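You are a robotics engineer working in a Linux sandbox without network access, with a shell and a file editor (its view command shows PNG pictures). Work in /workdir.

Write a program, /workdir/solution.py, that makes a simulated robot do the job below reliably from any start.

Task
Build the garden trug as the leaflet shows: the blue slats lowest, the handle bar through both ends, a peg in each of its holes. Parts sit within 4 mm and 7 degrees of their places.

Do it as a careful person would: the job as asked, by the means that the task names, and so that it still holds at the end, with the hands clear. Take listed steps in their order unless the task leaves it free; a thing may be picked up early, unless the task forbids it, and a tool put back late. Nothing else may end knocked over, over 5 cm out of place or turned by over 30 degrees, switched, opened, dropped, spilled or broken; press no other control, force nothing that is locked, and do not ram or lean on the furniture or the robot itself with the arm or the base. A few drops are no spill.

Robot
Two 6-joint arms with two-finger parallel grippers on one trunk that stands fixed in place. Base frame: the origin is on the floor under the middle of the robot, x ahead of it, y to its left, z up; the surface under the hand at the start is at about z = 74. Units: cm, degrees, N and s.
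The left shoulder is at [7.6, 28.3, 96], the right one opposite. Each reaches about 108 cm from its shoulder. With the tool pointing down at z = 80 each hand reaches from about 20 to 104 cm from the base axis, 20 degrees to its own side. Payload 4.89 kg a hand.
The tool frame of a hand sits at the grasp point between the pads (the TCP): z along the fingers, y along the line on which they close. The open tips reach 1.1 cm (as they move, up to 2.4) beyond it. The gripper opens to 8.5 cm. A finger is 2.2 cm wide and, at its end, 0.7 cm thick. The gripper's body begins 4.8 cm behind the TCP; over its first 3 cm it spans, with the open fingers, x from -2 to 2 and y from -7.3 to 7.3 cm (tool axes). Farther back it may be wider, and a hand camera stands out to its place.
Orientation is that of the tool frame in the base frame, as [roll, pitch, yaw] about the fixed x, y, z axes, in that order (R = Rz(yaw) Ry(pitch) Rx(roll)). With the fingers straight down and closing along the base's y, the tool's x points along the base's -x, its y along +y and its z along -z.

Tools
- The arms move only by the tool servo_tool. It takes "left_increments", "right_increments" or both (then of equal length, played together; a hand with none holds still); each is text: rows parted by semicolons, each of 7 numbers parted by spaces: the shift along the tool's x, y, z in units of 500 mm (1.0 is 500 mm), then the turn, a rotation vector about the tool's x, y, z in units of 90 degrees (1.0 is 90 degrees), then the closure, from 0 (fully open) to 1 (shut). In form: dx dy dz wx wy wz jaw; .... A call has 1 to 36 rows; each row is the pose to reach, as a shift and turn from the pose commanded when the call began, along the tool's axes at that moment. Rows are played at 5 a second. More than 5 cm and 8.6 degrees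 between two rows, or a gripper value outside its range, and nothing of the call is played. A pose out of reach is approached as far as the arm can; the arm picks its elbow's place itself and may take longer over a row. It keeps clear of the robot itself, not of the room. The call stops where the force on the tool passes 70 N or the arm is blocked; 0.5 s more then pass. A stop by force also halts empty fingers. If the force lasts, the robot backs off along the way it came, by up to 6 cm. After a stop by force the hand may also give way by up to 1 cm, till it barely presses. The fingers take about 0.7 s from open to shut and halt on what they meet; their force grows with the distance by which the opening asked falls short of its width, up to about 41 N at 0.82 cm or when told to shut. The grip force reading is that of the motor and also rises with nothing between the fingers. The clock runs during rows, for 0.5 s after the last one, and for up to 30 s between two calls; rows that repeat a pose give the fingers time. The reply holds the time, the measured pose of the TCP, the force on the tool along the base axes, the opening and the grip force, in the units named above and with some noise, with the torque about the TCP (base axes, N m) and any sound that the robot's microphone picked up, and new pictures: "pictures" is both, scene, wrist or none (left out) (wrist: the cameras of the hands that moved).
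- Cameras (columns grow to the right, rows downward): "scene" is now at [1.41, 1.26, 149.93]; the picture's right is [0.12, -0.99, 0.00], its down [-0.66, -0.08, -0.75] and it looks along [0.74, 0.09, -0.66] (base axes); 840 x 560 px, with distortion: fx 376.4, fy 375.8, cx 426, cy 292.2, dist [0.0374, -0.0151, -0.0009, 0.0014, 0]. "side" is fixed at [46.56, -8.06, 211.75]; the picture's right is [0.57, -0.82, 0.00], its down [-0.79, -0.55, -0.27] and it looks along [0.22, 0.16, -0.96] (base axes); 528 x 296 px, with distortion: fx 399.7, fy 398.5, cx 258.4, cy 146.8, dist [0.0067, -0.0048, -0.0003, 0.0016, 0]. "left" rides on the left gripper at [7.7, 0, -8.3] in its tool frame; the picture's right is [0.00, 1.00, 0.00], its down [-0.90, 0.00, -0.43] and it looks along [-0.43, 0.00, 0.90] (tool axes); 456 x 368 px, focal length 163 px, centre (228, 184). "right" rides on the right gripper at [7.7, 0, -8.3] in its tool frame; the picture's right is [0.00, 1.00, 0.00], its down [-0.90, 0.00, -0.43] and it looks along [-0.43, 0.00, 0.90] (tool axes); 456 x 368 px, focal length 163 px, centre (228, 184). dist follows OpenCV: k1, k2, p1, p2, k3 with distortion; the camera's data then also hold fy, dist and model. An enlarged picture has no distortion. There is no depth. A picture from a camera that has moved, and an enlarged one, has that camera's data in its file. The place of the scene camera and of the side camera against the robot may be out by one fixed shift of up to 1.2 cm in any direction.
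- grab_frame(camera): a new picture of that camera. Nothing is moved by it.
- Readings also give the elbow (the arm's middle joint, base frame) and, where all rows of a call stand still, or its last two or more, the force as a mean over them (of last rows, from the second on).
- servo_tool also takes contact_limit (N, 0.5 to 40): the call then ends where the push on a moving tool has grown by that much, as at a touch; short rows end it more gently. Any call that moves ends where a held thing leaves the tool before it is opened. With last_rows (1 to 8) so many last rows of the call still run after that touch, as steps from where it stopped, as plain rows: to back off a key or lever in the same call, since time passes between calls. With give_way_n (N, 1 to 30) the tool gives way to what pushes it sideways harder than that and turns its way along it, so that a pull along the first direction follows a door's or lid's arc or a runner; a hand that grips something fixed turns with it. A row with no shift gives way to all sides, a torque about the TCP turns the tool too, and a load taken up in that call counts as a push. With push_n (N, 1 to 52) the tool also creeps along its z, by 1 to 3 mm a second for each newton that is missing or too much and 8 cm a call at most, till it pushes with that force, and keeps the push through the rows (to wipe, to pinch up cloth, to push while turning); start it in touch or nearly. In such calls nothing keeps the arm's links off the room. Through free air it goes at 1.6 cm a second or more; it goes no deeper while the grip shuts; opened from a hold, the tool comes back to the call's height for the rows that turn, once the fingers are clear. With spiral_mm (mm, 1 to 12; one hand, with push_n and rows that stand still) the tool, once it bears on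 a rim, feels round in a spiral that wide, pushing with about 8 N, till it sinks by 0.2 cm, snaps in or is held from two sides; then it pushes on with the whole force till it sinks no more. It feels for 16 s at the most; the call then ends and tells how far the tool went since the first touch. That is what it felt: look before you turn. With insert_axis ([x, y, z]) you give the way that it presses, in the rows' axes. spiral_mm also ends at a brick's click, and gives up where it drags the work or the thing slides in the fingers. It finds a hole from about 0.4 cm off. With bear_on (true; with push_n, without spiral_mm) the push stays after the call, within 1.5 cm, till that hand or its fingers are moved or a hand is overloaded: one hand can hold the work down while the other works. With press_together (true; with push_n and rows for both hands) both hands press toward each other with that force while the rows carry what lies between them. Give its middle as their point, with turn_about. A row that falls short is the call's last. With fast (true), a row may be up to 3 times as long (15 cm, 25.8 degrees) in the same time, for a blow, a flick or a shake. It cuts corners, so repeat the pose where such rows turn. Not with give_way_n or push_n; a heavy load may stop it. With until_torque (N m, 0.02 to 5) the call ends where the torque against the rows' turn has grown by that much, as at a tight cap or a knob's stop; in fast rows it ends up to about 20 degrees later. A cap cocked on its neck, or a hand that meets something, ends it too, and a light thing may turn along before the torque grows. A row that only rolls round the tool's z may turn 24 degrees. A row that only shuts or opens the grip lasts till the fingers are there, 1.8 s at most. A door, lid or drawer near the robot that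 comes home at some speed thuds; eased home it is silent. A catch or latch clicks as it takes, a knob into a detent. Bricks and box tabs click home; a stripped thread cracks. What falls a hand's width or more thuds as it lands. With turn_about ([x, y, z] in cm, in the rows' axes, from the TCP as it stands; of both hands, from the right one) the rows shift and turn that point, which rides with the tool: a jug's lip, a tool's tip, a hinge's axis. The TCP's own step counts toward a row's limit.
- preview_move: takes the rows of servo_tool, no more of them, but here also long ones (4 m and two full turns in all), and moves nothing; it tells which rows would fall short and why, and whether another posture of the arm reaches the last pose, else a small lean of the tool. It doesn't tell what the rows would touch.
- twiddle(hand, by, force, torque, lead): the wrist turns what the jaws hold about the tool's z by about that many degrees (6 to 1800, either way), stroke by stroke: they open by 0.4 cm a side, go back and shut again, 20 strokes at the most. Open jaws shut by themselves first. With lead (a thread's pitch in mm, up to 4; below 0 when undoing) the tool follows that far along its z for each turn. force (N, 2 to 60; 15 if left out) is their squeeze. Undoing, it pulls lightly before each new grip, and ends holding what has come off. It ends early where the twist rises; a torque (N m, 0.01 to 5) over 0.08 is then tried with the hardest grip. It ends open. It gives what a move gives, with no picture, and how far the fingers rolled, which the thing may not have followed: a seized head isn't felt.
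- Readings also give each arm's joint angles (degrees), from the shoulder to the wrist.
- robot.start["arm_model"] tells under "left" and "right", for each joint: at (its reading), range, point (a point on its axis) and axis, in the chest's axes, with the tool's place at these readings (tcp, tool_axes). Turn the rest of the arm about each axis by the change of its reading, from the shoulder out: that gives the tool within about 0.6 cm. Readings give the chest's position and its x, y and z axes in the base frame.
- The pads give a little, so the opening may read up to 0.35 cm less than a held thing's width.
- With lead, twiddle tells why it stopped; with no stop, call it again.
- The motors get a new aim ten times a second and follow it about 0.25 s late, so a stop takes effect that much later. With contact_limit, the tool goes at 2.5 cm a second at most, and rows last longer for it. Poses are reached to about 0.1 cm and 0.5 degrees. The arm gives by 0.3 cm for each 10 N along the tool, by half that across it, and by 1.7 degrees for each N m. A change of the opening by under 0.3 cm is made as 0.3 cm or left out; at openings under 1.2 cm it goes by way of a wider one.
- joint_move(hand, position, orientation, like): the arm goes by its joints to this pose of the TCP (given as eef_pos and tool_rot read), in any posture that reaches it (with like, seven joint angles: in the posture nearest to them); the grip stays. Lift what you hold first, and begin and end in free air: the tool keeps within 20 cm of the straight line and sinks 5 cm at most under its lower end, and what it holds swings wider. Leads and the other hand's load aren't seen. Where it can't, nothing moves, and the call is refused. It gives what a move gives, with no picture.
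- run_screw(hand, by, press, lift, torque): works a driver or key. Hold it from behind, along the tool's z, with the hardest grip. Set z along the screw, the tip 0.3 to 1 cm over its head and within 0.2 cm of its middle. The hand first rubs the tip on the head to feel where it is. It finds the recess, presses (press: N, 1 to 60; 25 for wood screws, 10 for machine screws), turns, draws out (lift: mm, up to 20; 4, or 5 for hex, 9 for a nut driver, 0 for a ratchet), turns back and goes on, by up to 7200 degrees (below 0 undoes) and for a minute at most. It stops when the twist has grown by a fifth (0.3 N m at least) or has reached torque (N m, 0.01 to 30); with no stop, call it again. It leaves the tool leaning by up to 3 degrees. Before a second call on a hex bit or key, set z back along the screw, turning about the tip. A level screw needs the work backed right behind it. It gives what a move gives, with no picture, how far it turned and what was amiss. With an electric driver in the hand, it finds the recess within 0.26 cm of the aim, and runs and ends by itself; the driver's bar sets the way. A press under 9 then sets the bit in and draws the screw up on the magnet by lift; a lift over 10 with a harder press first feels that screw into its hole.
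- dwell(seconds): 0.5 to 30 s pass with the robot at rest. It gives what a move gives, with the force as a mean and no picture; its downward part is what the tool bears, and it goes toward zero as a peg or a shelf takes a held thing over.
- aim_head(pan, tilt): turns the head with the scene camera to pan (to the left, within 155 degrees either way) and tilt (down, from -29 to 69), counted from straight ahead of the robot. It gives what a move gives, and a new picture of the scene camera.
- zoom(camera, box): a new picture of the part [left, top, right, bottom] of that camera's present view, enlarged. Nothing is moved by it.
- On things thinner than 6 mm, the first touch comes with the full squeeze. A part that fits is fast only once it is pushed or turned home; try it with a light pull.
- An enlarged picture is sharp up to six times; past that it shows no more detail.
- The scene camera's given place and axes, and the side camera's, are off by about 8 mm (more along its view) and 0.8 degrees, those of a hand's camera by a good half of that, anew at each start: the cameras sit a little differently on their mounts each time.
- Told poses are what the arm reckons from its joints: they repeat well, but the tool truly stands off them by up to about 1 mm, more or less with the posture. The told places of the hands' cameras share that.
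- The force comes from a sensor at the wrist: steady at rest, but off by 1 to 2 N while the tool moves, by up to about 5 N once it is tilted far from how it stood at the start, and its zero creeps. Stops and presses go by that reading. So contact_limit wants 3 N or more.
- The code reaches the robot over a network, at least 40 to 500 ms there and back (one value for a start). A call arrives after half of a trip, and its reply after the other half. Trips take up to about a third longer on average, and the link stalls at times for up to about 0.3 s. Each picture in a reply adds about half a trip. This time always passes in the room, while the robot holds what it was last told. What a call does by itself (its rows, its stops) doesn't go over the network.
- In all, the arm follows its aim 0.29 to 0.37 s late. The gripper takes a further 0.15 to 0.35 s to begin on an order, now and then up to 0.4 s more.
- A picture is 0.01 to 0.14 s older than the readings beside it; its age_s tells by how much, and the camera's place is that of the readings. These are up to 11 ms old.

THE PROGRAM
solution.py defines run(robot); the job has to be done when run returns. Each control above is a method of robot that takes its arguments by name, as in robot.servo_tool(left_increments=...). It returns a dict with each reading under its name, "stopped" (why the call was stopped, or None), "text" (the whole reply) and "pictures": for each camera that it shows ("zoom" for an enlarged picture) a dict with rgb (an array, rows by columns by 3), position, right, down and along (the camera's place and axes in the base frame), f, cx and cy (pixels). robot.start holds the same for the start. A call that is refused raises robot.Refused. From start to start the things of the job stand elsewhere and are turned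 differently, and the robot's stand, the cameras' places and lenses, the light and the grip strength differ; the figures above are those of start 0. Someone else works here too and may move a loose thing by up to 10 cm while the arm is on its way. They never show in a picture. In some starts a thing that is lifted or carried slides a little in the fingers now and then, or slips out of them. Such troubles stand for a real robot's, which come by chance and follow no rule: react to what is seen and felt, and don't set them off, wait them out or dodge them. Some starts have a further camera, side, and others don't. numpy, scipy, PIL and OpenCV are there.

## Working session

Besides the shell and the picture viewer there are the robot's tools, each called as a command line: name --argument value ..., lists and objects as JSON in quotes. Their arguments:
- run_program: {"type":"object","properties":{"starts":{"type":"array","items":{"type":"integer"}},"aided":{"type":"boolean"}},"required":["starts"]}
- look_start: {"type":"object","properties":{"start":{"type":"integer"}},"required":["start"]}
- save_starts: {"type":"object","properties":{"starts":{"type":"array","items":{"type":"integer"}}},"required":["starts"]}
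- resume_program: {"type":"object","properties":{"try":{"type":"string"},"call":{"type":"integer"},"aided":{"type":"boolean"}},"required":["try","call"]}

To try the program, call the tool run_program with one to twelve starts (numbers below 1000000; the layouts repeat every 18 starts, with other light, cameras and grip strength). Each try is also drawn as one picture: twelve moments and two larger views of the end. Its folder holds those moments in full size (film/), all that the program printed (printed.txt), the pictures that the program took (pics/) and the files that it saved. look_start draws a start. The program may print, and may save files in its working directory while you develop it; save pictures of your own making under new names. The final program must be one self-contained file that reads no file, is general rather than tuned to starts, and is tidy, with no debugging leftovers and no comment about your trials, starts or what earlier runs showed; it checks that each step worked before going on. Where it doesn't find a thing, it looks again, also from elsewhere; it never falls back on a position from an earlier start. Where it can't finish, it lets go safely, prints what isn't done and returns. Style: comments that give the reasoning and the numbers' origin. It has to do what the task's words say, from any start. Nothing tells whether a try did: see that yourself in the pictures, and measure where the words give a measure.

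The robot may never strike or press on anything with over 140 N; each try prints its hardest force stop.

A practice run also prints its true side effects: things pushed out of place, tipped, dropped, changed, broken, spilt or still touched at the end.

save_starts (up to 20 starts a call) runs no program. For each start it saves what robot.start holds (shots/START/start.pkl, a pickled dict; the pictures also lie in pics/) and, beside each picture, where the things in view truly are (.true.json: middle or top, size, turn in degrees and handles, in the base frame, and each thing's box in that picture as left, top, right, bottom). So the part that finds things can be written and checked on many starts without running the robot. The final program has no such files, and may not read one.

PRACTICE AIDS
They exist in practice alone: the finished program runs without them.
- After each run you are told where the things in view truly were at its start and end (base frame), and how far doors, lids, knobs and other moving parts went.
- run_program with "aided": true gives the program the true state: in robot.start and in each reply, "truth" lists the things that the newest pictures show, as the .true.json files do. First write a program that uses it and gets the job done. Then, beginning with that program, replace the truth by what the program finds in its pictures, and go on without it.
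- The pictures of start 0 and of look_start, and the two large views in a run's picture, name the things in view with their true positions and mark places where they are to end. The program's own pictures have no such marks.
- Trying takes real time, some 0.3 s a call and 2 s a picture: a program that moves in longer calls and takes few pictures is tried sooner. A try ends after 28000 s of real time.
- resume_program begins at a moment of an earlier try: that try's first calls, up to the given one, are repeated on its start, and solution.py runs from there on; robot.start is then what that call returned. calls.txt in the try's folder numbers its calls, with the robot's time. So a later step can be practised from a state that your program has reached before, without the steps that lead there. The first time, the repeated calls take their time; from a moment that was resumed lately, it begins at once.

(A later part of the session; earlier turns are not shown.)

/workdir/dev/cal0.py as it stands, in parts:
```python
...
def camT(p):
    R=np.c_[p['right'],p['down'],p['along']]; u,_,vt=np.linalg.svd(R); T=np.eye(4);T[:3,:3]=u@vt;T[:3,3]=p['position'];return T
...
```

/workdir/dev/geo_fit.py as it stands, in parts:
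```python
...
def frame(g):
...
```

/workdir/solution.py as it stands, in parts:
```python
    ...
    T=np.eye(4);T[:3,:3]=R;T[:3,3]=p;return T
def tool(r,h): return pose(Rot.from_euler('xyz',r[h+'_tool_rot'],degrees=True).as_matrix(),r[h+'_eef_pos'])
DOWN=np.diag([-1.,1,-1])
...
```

View /workdir/tmp/a.png

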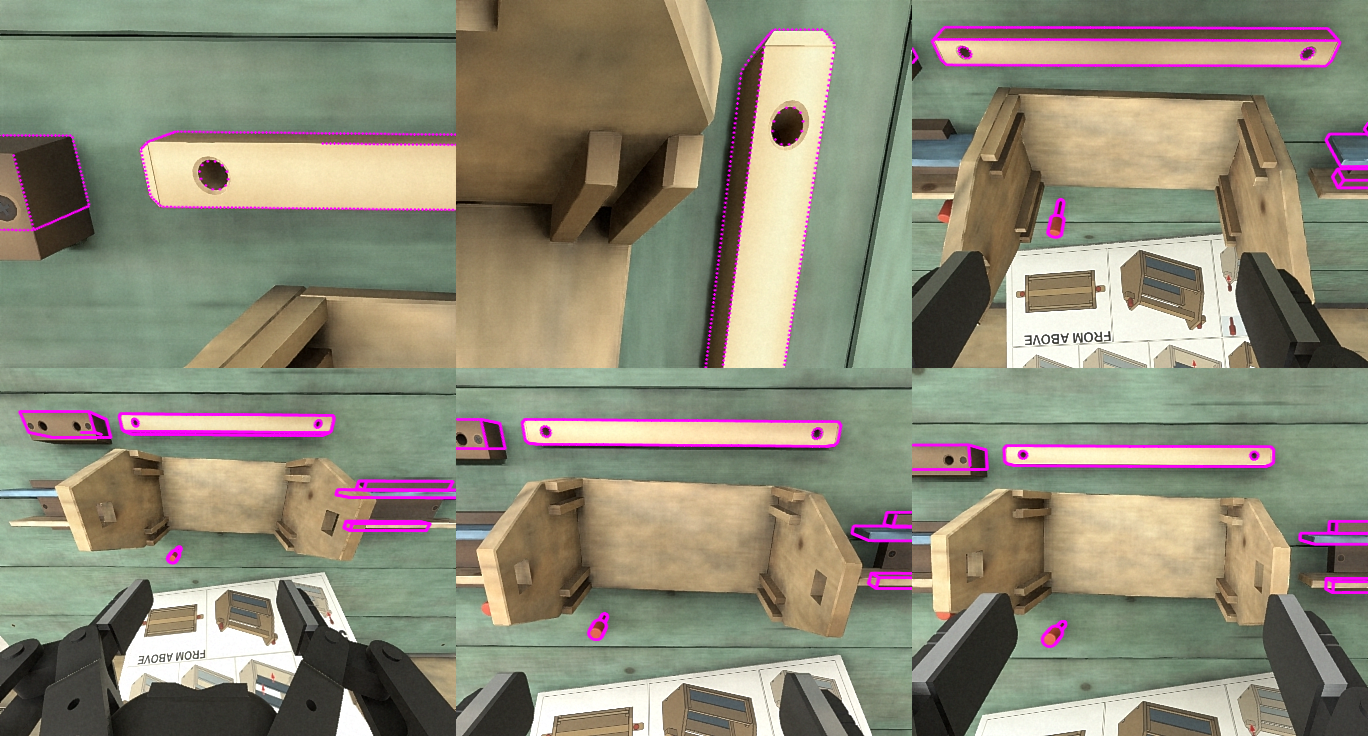

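```bash
cd /workdir; cat > dev/colstat.py <<'EOF'
import numpy as np,cv2,pickle,json
np.set_printoptions(precision=2,suppress=True,linewidth=200)
def pr(p,X):
    d=np.array(X)-p['position'];z=d@p['along'];return np.array([p['cx']+p['f']*d@p['right']/z,p['cy']+p['f']*d@p['down']/z])
for s in range(18):
    d=pickle.load(open(f'shots/{s}/start.pkl','rb'))
    lf=[o for c in d['pictures'] for o in json.load(open(f'shots/{s}/pics/000_{c}.true.json'))['things'] if o['name']=='leaflet']
    out=[]
    for c in ('scene','left','right'):
        t=json.load(open(f'shots/{s}/pics/000_{c}.true.json'))['things'];im=d['pictures'][c]['rgb'].astype(float)+1
        a=np.log(im[...,0]/im[...,1]);b=np.log(im[...,2]/im[...,1])
        m=(a<-.06)&(b<-.02)&(im[...,1]>50)
        out.append(np.array([np.median(a[m]),np.median(b[m]),np.median(im[...,1][m])]))
    print(s,*out,lf[0]['centre'] if lf else '',lf[0]['yaw'] if lf else '')
ims=[]
H=np.zeros((300,400,3))
for k,s in enumerate((0,2,10,15,8,1)):
    d=pickle.load(open(f'shots/{s}/start.pkl','rb'));t=json.load(open(f'shots/{s}/pics/000_scene.true.json'))['things']
    B=np.array([o['box'] for o in t if o['name']!='leaflet']);im=d['pictures']['scene']['rgb'][B[:,1].min()-60:B[:,3].max()+5,B[:,0].min():B[:,2].max()].astype(float)+1
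    a=np.log(im[...,0]/im[...,1]);b=np.log(im[...,2]/im[...,1]);H=np.full((300,500,3),128,np.uint8)
    H[np.clip((150-b*200).astype(int),0,299),np.clip((150+a*200).astype(int),0,499)]=im[...,::-1]-1
    H[150,:]=0;H[:,150]=0;H[145:155,50::100]=0;ims.append(H)
cv2.imwrite('tmp/a.png',np.vstack([np.hstack(ims[:3]),np.hstack(ims[3:])]))
EOF
python3 dev/colstat.py
```

```text
0 [ -0.14  -0.18 137.  ] [ -0.16  -0.17 154.  ] [ -0.18  -0.16 126.  ]  
1 [ -0.1   -0.24 147.  ] [ -0.08  -0.27 156.  ] [ -0.11  -0.21 177.  ]  
2 [ -0.07  -0.25 145.  ] [ -0.09  -0.24 148.  ] [ -0.07  -0.24 154.  ] [94.6, 27.8, 87.3] -83.0
3 [ -0.11  -0.18 144.  ] [ -0.13  -0.15 144.  ] [ -0.12  -0.17 141.  ]  
4 [ -0.16  -0.21 127.  ] [ -0.12  -0.22 155.  ] [ -0.08  -0.25 138.  ]  
5 [ -0.12  -0.23 147.  ] [ -0.16  -0.2  119.  ] [ -0.11  -0.23 122.  ]  
6 [ -0.13  -0.19 175.  ] [ -0.11  -0.18 161.  ] [ -0.15  -0.16 171.  ]  
7 [ -0.09  -0.21 146.  ] [ -0.11  -0.22 137.  ] [ -0.12  -0.18 150.  ]  
8 [ -0.15  -0.13 125.  ] [ -0.14  -0.15 107.  ] [ -0.13  -0.13 125.  ]  
9 [ -0.11  -0.22 130.  ] [ -0.12  -0.23 116.  ] [ -0.12  -0.19 120.  ]  
10 [ -0.2   -0.14 120.  ] [ -0.11  -0.23 104.  ] [ -0.13  -0.2  112.  ]  
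11 [ -0.09  -0.27 125.  ] [ -0.2   -0.21 138.  ] [ -0.1   -0.24 135.  ]  
12 [ -0.09  -0.18 131.  ] [ -0.11  -0.18 123.  ] [ -0.07  -0.22 121.  ]  
13 [ -0.09  -0.21 135.  ] [ -0.09  -0.22 139.  ] [ -0.08  -0.25 119.  ]  
14 [ -0.1   -0.18 136.  ] [ -0.12  -0.17 170.  ] [ -0.1   -0.22 146.  ]  
15 [ -0.13  -0.18 129.  ] [ -0.13  -0.2  134.  ] [ -0.15  -0.15 134.  ]  
16 [ -0.15  -0.19 141.  ] [ -0.15  -0.18 142.  ] [ -0.14  -0.19 132.  ]  
17 [ -0.11  -0.1  143.  ] [ -0.12  -0.14 142.  ] [ -0.14  -0.11 134.  ]  
```

View /workdir/tmp/a.png

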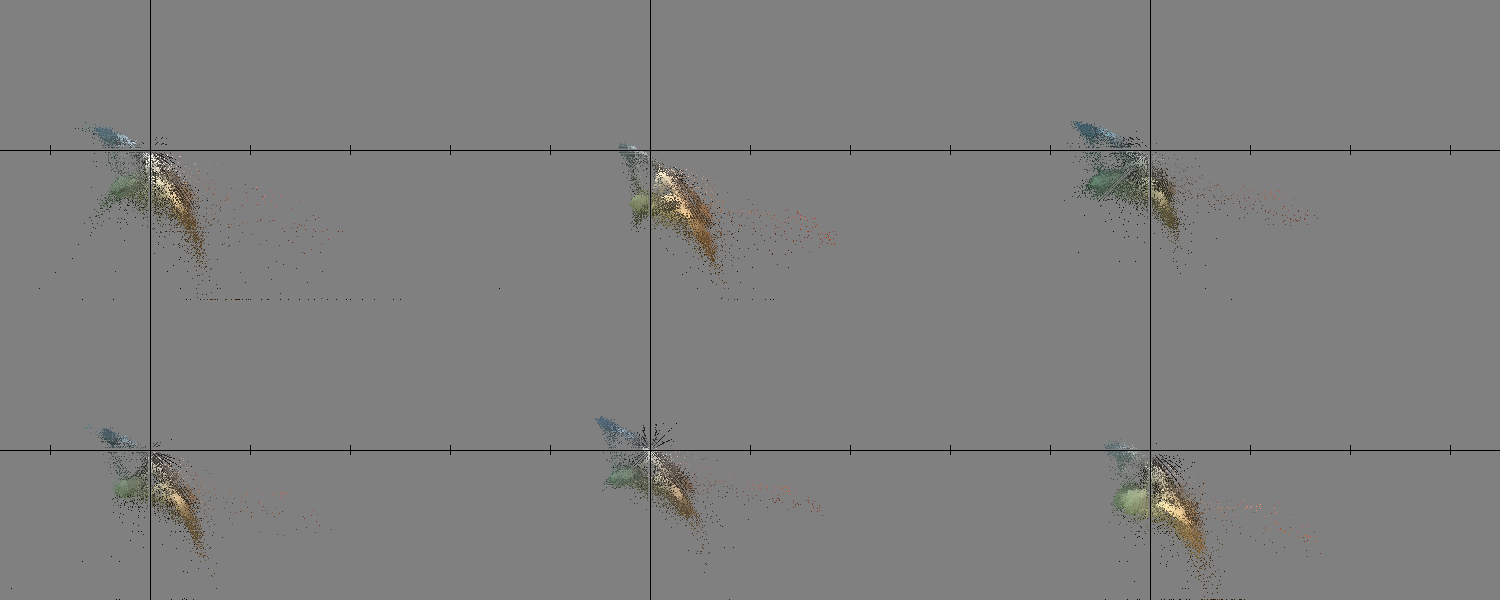

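```bash
cd /workdir; mkdir -p src; cat > src/a_geometry.py <<'EOF'
"""Build the garden trug: blue slats, plain slats, handle bar, pegs, in the leaflet's order.

The fits are tight (under 1 mm of play) and the frame is loose and light, so it slides away
before the wrist sensor feels much. The work is therefore guided by sight: wire models of the
parts are fitted to the edges in enlarged pictures. The same fit first calibrates the cameras,
with the frame as the gauge, and later measures each held part against its place, just before
it goes in. Force only guards the last centimetres.

Units are cm, degrees and N. A pose is a 4 x 4 matrix in the base frame.
"""
import itertools

import cv2
import numpy as np
from scipy.ndimage import gaussian_filter1d
from scipy.spatial import ConvexHull
from scipy.spatial.transform import Rotation

HANDS = ("left", "right")
UP = np.array([0.0, 0.0, 1.0])


class Trouble(Exception):
    """A step did not work out; the message says what was seen or felt."""


# --------------------------------------------------------------------------------------------
# Poses
# --------------------------------------------------------------------------------------------

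def pose(axes=np.eye(3), place=(0, 0, 0)):
    T = np.eye(4)
    T[:3, :3], T[:3, 3] = axes, place
    return T


def shift(x=0.0, y=0.0, z=0.0):
    return pose(place=(x, y, z))


def turn(axis, degrees):
    i, j = {"x": (1, 2), "y": (2, 0), "z": (0, 1)}[axis]
    T = np.eye(4)
    T[i, i] = T[j, j] = np.cos(np.radians(degrees))
    T[j, i] = np.sin(np.radians(degrees))
    T[i, j] = -T[j, i]
    return T


def inv(T):
    return pose(T[:3, :3].T, -T[:3, :3].T @ T[:3, 3])


def put(T, points):
    return np.asarray(points, float) @ T[:3, :3].T + T[:3, 3]


def twist(six):
    """The pose of a shift and a rotation vector (degrees)."""
    return pose(Rotation.from_rotvec(six[3:], degrees=True).as_matrix(), six[:3])


def between(A, B):
    """The shift and rotation vector, along A's axes, that lead from A to B."""
    D = inv(A) @ B
    return np.r_[D[:3, 3], Rotation.from_matrix(D[:3, :3]).as_rotvec(degrees=True)]


def apart(A, B):
    """Distance and angle between two poses."""
    six = between(A, B)
    return norm(six[:3]), norm(six[3:])


def norm(vectors):
    return np.linalg.norm(vectors, axis=-1)


def unit(vectors):
    return vectors / np.maximum(norm(vectors), 1e-9)[..., None]


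def dot(a, b):
    return (a * b).sum(-1)


def heading(T):
    return np.degrees(np.arctan2(T[1, 0], T[0, 0]))


def steps(A, B, length, angle):
    """Poses after A up to B, on a straight line, no farther apart than length and angle."""
    six = between(A, B)
    count = int(max(norm(six[:3]) / length, norm(six[3:]) / angle)) + 1
    return [A @ twist(six * k / count) for k in range(1, count + 1)]


# --------------------------------------------------------------------------------------------
# Shapes
# --------------------------------------------------------------------------------------------

def box(xs, ys, zs):
    return np.array(list(itertools.product(xs, ys, zs)), float)


def ring(radius, z, x=0.0, count=16):
    angles = np.arange(count) * 2 * np.pi / count
    return np.c_[x + radius * np.cos(angles), radius * np.sin(angles), np.full(count, z)]


class Shape:
    """A union of convex pieces, each given by its corners, and the rims of its holes.

    Points strewn along its edges serve to match it with pictures and to test for collisions.
    `turns` are the turns that leave the shape as it is.
    """

    def __init__(self, pieces, colour=None, rims=(), step=0.4, turns=()):
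        self.pieces, self.colour, self.turns = pieces, colour, [np.eye(4), *turns]
        self.corners = np.vstack(pieces)
        self.middle = (self.corners.min(0) + self.corners.max(0)) / 2
        self.radius = norm(self.corners - self.middle).max()
        planes, edges = [], []
        for corners in pieces:
            hull = ConvexHull(corners)
            planes.append(np.unique(hull.equations.round(5), axis=0))
            for k, m in itertools.product(range(len(hull.simplices)), range(3)):
                other = hull.neighbors[k, m]
                faces = hull.equations[[k, other], :3]
                if other > k and faces[0] @ faces[1] < 0.9995:
                    edges.append((*corners[np.delete(hull.simplices[k], m)], *faces, 0))
        for loop, face in rims:
            edges += [(a, b, face, face, 1) for a, b in zip(loop, np.roll(loop, 1, 0))]
        self.planes = np.vstack(planes)
        self.firsts = np.cumsum([0] + [len(p) for p in planes[:-1]])
        rows = []
        for a, b, face_a, face_b, is_rim in edges:
            count = max(int(norm(b - a) / step + 0.6), is_rim)
            rows += [(*(a + (b - a) * (k + 0.5) / count), *unit(b - a), *face_a, *face_b, is_rim)
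                     for k in range(count)]
        rows = np.array(rows)
        # Where two pieces meet, a face lies against the neighbour and its edges do not show.
        for face, other in ((slice(6, 9), slice(9, 12)), (slice(9, 12), slice(6, 9))):
            n, m = rows[:, face], rows[:, other]
            probe = rows[:, :3] + 0.05 * n - 0.1 * (m - n * dot(m, n)[:, None])
            rows = rows[self.distance(probe) > 0]
        self.points, self.along, self.face_a, self.face_b = np.split(rows[:, :12], 4, axis=1)
        self.is_rim = rows[:, 12] > 0

    def distance(self, points):
        """Signed distance of the points from the surface; a little short near edges."""
        heights = points @ self.planes[:, :3].T + self.planes[:, 3]
        return np.maximum.reduceat(heights, self.firsts, axis=1).min(1)

    def hides(self, points, eye):
        """Whether the line from each point to the eye passes through a piece."""
        near = points @ self.planes[:, :3].T + self.planes[:, 3]
        far = self.planes[:, :3] @ eye + self.planes[:, 3]
        cut = near / np.where(near == far, 1e-9, near - far)
        enter = np.where(near > 0, np.where(far > 0, 2.0, cut), 0.0)
        leave = np.where((near <= 0) & (far > 0), cut, 1.0)
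        return (np.maximum.reduceat(enter, self.firsts, axis=1)
                < np.minimum.reduceat(leave, self.firsts, axis=1)).any(1)

    def edges_seen(self, eye, creases=True):
        """Indices of the edge points that show from the eye: outlines, rims, square creases."""
        sight = unit(eye - self.points)
        a, b = dot(sight, self.face_a), dot(sight, self.face_b)
        shown = a * b < 0
        if creases:
            sharp = self.is_rim | (dot(self.face_a, self.face_b) < 0.3)
            shown |= sharp & (np.minimum(a, b) > 0.15)
        index = np.flatnonzero(shown)
        lifted = self.points[index] + 0.02 * (self.face_a[index] + self.face_b[index])
        return index[~self.hides(lifted, eye)]

    def flanks(self, eye, inward, outward, count=70):
        """Pairs of points just inside and just outside the outline, as seen from the eye."""
        index = self.edges_seen(eye, creases=False)
        index = index[::max(1, len(index) // (2 * count))]
        points = self.points[index]
        out = unit(np.cross(self.along[index], eye - points))
        out *= np.sign(dot(out, self.face_a[index] + self.face_b[index]))[:, None]
        inner, outer = points - inward * out, points + outward * out
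        keep = self.hides(2 * inner - eye, eye) & ~self.hides(2 * outer - eye, eye)
        return inner[keep], outer[keep]


# The parts' sizes, as measured in close pictures of the hand cameras (to about 0.3 mm).
# Frame: x along its length, y across, z up from its underside.
WALL_IN, WALL_OUT, WALL_TOP = 10.8, 12.0, 18.0
FLOOR, RAIL_TOP, GROOVE_Y = 1.2, 8.8, 4.7
WINDOW_Z, WINDOW_HALF = 15.0, 1.07
# Slat, bar and peg have their origin in the middle; x is the length of slat and bar.
SLAT_HALF = (10.7, 0.45, 1.9)
BAR_HALF, BAR_SIDE, BORE_X = 15.2, 1.0, 12.95
PEG_HALF, PEG_NECK, HEAD_RADIUS = 2.5, 0.3, 0.8
RACK_FLOOR, RACK_TOP = 0.6, 1.8
HALF_TURNS = [turn(axis, 180) for axis in "xyz"]


def frame_shape():
    pieces, rims = [box((-WALL_IN, WALL_IN), (-5.96, 5.96), (0, FLOOR))], []
    for end in (-1, 1):
        # An end wall is 12 wide up to z = 9.6 and tapers to 5.2; its edges have a 1.5 mm bevel.
        layers = ((WALL_IN, 0.15), (WALL_IN + 0.15, 0), (WALL_OUT - 0.15, 0), (WALL_OUT, 0.15))
        pieces.append(np.array([(end * x, side * y, z) for x, cut in layers for side in (-1, 1)
                                for y, z in ((5.97 - cut, cut), (5.97 - cut, 9.6 - 0.2 * cut),
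                                             (2.6 - 0.65 * cut, WALL_TOP - cut))]))
        # Two rails, 1 deep and chamfered at the top, make each groove.
        for side, (back, face) in itertools.product((-1, 1), ((3.4, 4.17), (5.98, 5.23))):
            section = ((back, FLOOR), (face, FLOOR), (face, RAIL_TOP - 0.2),
                       (face + 0.16 * np.sign(back - face), RAIL_TOP), (back, RAIL_TOP))
            pieces.append(np.array([(end * x, side * y, z) for x in (9.8, WALL_IN)
                                    for y, z in section]))
        for x, facing in ((WALL_IN, -end), (WALL_OUT, end)):
            square = WINDOW_HALF * np.array([(0, -1, -1), (0, 1, -1), (0, 1, 1), (0, -1, 1)])
            rims.append((square + (end * x, 0, WINDOW_Z), (facing, 0, 0)))
    return Shape(pieces, "wood", rims, turns=[turn("z", 180)])


def slat_shape(colour):
    # The saw marks make the faces look 0.2 mm thinner than they grip; the bevel is 0.8 mm.
    half = np.array(SLAT_HALF) - (0, 0.02, 0)
    slabs = [box(*[(-h, h) for h in half - 0.08 * (1 - axis)]) for axis in np.eye(3)]
    return Shape([np.vstack(slabs)], colour, step=0.25, turns=HALF_TURNS)


def bar_shape():
    # Both tips taper by 2.8 mm over the last 4 mm. The bores' edge lies 1.2 mm down a countersink.
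    body = box((0.4 - BAR_HALF, BAR_HALF - 0.4), (-BAR_SIDE, BAR_SIDE), (-BAR_SIDE, BAR_SIDE))
    tips = box((-BAR_HALF, BAR_HALF), (-0.72, 0.72), (-0.72, 0.72))
    rims = [(ring(0.46, side * (BAR_SIDE - 0.01), end * BORE_X, 12), (0, 0, side))
            for end in (-1, 1) for side in (-1, 1)]
    return Shape([np.vstack([body, tips])], "wood", rims, step=0.3, turns=HALF_TURNS)


def peg_shape():
    head = np.vstack([ring(0.68, PEG_HALF), ring(HEAD_RADIUS, PEG_HALF - 0.12),
                      ring(HEAD_RADIUS, PEG_NECK + 0.05), ring(0.75, PEG_NECK)])
    shank = np.vstack([ring(0.39, PEG_NECK), ring(0.39, 0.25 - PEG_HALF), ring(0.27, -PEG_HALF)])
    return Shape([head, shank], "red", step=0.15)


FRAME, BAR, PEG = frame_shape(), bar_shape(), peg_shape()
BLUE_SLAT, PLAIN_SLAT = slat_shape("blue"), slat_shape("wood")
# Things that are only to be kept clear of: a slat's share of its rack, the block with two peg
# holes, and the leaflet, a 42 x 29.7 sheet that leans back by 27 degrees on a stand (its x runs
# along its lower edge, its y to the back).
RACK = Shape([box((-7, 7), (-0.5, 0.5), (0, RACK_FLOOR)), box((-7, 7), (0.5, 1.7), (0, RACK_TOP)),
              box((-7, 7), (-1.7, -0.5), (0, RACK_TOP))], "brown", step=1.0)
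BLOCK = Shape([box((-4.6, 4.6), (-1.6, 1.6), (0, 3.4))], "brown", turns=[turn("z", 180)])
SHEET = Shape([put(turn("x", -27), box((-21, 21), (0, 0.2), (0.1, 29.7)))], "white", step=0.8)
LEAFLET = Shape([np.vstack([SHEET.corners, box((-21, 21), (19.3,), (0,))])], "white", step=2.0)


class Thing:
    """Something in the room, with the pose at which it is believed to be."""

    def __init__(self, name, shape, where):
        self.name, self.shape, self.pose = name, shape, where

    @property
    def middle(self):
        return put(self.pose, self.shape.middle)

    @property
    def corners(self):
        return put(self.pose, self.shape.corners)

    def distance(self, points):
        return self.shape.distance(put(inv(self.pose), points))

    def hides(self, points, eye):
        # Only lines that come within the bounding sphere need the full test.
        hidden = line_distance(self.middle, points, eye) < self.shape.radius
        if hidden.any():
            local = inv(self.pose)
            hidden[hidden] = self.shape.hides(put(local, points[hidden]), put(local, eye))
        return hidden


def line_distance(points, a, b):
    """Distance of the points from the line segments a-b (either may be one or many)."""
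    share = np.clip(dot(points - a, b - a) / np.maximum(dot(b - a, b - a), 1e-9), 0, 1)
    return norm(points - a - share[..., None] * (b - a))
EOF
cat > src/b_body.py <<'EOF'


# --------------------------------------------------------------------------------------------
# The robot's body
# --------------------------------------------------------------------------------------------

FULL_OPENING = 8.5
# The hand camera's told place in the tool frame: tilted by 25.5 degrees toward the fingers.
MOUNT = shift(7.69, 0, -8.365) @ turn("y", -25.5) @ turn("z", 90)
# Fingers down, camera toward the robot.
DOWN = turn("y", 180)


def fingertip(opening):
    """How far the tips reach beyond the TCP: 1.1 open and 2.4 shut, on the links' arc."""
    return 2.4 - 1.3 * (opening / FULL_OPENING) ** 2


class Gripper:
    """Boxes round the gripper at one opening, from the task's figures and from pictures."""
    made = {}

    @classmethod
    def at(cls, opening):
        opening = round(opening * 4) / 4
        if opening not in cls.made:
            cls.made[opening] = cls(opening)
        return cls.made[opening]

    def __init__(self, opening):
        tip, pad = fingertip(opening), opening / 2
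        pieces = []
        for side in (-1, 1):
            def slab(half_width, inner, outer, z):
                return box((-half_width, half_width), (side * inner, side * outer), (z,))
            pieces.append(np.vstack([slab(1.1, pad, pad + 0.75, tip),
                                     slab(1.1, pad, pad + 1.4, tip - 1.8),
                                     slab(1.1, pad, pad + 1.6, tip - 3.8)]))
            pieces.append(np.vstack([slab(1.4, pad + 0.3, pad + 2.0, tip - 3.8),
                                     slab(1.9, pad + 0.3, pad + 3.2, tip - 5.2),
                                     slab(2.0, 0.0, max(6.3, pad + 3.1), -7.0),
                                     slab(2.0, 0.0, 7.0, -10.0)]))
        pieces.append(np.vstack([box((-2, 2), (-3, 3), (-5.5,)), ring(3.9, -8.5, count=8),
                                 ring(4.2, -15.0, count=8)]))
        pieces.append(box((-6.2, -3.0), (-1.8, 1.8), (-14.5, -8.5)))
        self.shape = Shape(pieces, step=0.7)
        housing = put(MOUNT, box((-1.5, 1.5), (-1.5, 1.5), (-2.9, 0.1)))
        bracket = np.vstack([put(MOUNT, box((-0.8, 0.8), (0,), (-2.4, -1.0))),
                             box((3.0,), (-0.8, 0.8), (-14.0, -12.0))])
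        self.camera = Shape([housing, bracket], step=0.7)
        self.points = np.vstack([self.shape.points, self.shape.corners,
                                 self.camera.points, self.camera.corners])


class Linkage:
    """Where an arm's joints are for a pose of its tool, in the posture that it starts in."""

    def __init__(self, start, hand):
        model = start["arm_model"][hand]
        chest = pose(np.array(start["chest axes"]).T, start["chest position"])
        joints = put(chest, model["point"])
        sideways = chest[:3, :3] @ model["axis"][1]
        self.base = joints[0]
        self.offsets = (joints - self.base) @ sideways
        flat = joints - self.offsets[:, None] * sideways
        self.upper, self.fore = norm(flat[3] - flat[1]), norm(flat[4] - flat[3])
        tcp, along = put(chest, model["tcp"]), chest[:3, :3] @ model["tool_axes"][2]
        self.tool = (tcp - joints[5]) @ along
        self.wrist = norm(tcp - self.tool * along - joints[5])

    def solve(self, T):
        """(spare reach, last joint's angle, capsules round the links), or None out of reach."""
        along = T[:3, 2]
        hub = T[:3, 3] - self.tool * along
        dx, dy = (hub - self.base)[:2]
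        if np.hypot(dx, dy) < 25:
            return None
        pan = np.arctan2(dy, dx) - np.arcsin(self.offsets[5] / np.hypot(dx, dy))
        out = np.array([np.cos(pan), np.sin(pan), 0])
        sideways = np.array([-out[1], out[0], 0])
        forward = np.array([along[2] * -out[0], along[2] * -out[1], along @ out])
        # A tool within 17 degrees of the sideways axis locks the wrist.
        if norm(forward) < 0.3:
            return None
        forward = unit(forward)
        knuckle = hub - self.wrist * forward
        span = knuckle - self.offsets[5] * sideways - self.base
        length = norm(span)
        spare = self.upper + self.fore - length
        if spare <= 0 or length < 25:
            return None
        share = (self.upper ** 2 - self.fore ** 2 + length ** 2) / (2 * length)
        rise = (span @ out * UP - span[2] * out) / length
        elbow = self.base + share * span / length + np.sqrt(self.upper ** 2 - share ** 2) * rise
        end = self.base + span
        inward = np.sign(self.offsets[5]) * sideways
        capsules = [(self.base + 13.8 * inward, elbow + 13.8 * inward, 6.5),
                    (elbow - 2 * inward, elbow + 15 * inward, 6.5), (elbow, end, 5.0),
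                    (end - 2 * inward, knuckle, 4.6), (knuckle - 3 * forward, hub, 4.6),
                    (hub - 3 * along, hub + 10 * along, 4.4)]
        roll = np.degrees(np.arctan2(T[:3, 1] @ forward, -T[:3, 0] @ forward))
        return spare, roll, capsules
EOF
cat > dev/build.sh <<'EOF'
#!/bin/bash
# usage: build.sh [extra files]  -> lib.py (library only) and solution.py
cd /workdir; cat src/[a-z]_*.py > dev/lib.py; cat dev/lib.py "$@" > solution.py
EOF
chmod +x dev/build.sh; dev/build.sh
cat > dev/t_body.py <<'EOF'
import sys; sys.path.insert(0,'dev')
from lib import *
import pickle,geo_fit as gf
st=pickle.load(open('shots/0/start.pkl','rb'))
np.set_printoptions(precision=2,suppress=True)
for h in HANDS:
    k=Linkage(st,h); T=pose(Rotation.from_euler('xyz',st[h+'_tool_rot'],degrees=True).as_matrix(),st[h+'_eef_pos'])
    s=k.solve(T); print(k.offsets,k.upper,k.fore,k.tool,k.wrist,s[:2],s[2][2][0],st[h+'_elbow'])
k=Linkage(st,'left')
for i in (16,24,40,56): print(k.solve(gf.L[i][2])[:2])
print(MOUNT-gf.MOUNT)
for s in (FRAME,BAR,PEG,BLUE_SLAT,SHEET,Gripper.at(2).shape): print(len(s.points),len(s.planes))
# scene camera by frame in picture 79
p=gf.L[79][1];C=gf.camT(p);F=shift(80.82,17.04,74.05)@turn('z',-92.09)
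def pr(X,C): c=put(inv(C),X);return np.c_[p['cx']+p['f']*c[:,0]/c[:,2]-.5,p['cy']+p['f']*c[:,1]/c[:,2]-.5]
sc=736/564
obj=np.array([(70.43,17.67+12.95,76),(70.43,17.67-12.95,76),(87.6,-3.5,79),(79.6,-18.2,78.4),(79.6,58.2,78.4),(84.4,-18.2,78.4),(84.4,58.2,78.4),put(F,(11.4,0,18)),put(F,(-11.4,0,18))])
uv=(np.array([(1301,694),(1606,721),(1712,571),(1882,646),(1035,578),(1877,609),(1056,546),(1615,479),(1338,466)])-[912,0])/sc
from scipy.optimize import least_squares
r=least_squares(lambda x:np.r_[(pr(obj[:8],C@twist(x))-uv[:8]).ravel(),x],np.zeros(6));print(r.x,r.fun[:16]);C=C@twist(r.x)
im=cv2.resize(p['rgb'][:,:,::-1],None,fx=2.5,fy=2.5,interpolation=cv2.INTER_CUBIC);T=gf.L[78][2];g=Gripper.at(2.6)
for u in pr(put(T,g.points),C): cv2.circle(im,tuple(((u+.5)*2.5).astype(int)),1,(0,255,255),-1)
for a,b,r in k.solve(T)[2]:
    for q in np.linspace(a,b,2): 
        z=put(inv(C),q)[2]
        if z>5: cv2.circle(im,tuple((pr(q[None],C)[0]*2.5).astype(int)),int(r*p['f']/z*2.5),(0,0,255),1)
im=im[100:1250,300:1500]
w=[]
for i,o in ((64,8.5),(72,2.5),(76,0)):
    q=gf.L[i][1];v=q['rgb'][:,:,::-1].copy();c=put(inv(MOUNT@twist(gf.X0)),Gripper.at(o).shape.points);c=c[c[:,2]>1]
    for u in c[:,:2]/c[:,2:]*q['f']+[228,184]: cv2.circle(v,tuple(u.astype(int)),1,(0,255,255),-1)
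    w.append(v)
w=np.vstack(w);cv2.imwrite('tmp/a.png',np.hstack([im[:1104],w]))
EOF
python3 dev/t_body.py
```

```text
[  0.   -13.8  -13.8   -0.7   -0.7  -13.4  -13.41] 42.50160829929329 39.20007811885447 24.206902000676077 9.996543040208557 (np.float64(23.946951321296837), np.float64(6.728278050574192)) [ 16.98  43.29 137.04] [17.09, 42.58, 137.02]
[ 0.   13.8  13.8   0.7   0.69 13.4  13.4 ] 42.50028929991776 39.20508759146539 24.206909999876395 10.005981753637936 (np.float64(19.08796857238127), np.float64(6.191029720408165)) [ 15.09 -41.01 137.5 ] [15.0, -40.3, 137.5]
(np.float64(9.597646529742391), np.float64(-96.890372658768))
(np.float64(8.229235516925087), np.float64(79.80870193725639))
(np.float64(31.655436611407687), np.float64(-10.992890836355466))
(np.float64(16.66866035541291), np.float64(-64.42281860677897))
[[ 0.  0. -0.  0.]
 [ 0.  0.  0.  0.]
 [ 0. -0. -0.  0.]
 [ 0.  0.  0.  0.]]
1746 110
556 14
720 84
848 26
360 6
538 76
[-0.63  3.04 -0.13  1.04 -0.42  0.14] [ 0.88 -2.28  0.18 -2.6   0.24 -1.51  1.47 -0.68 -1.24 -0.32  1.42  0.07 -0.41  0.11 -2.53  7.1 ]
```

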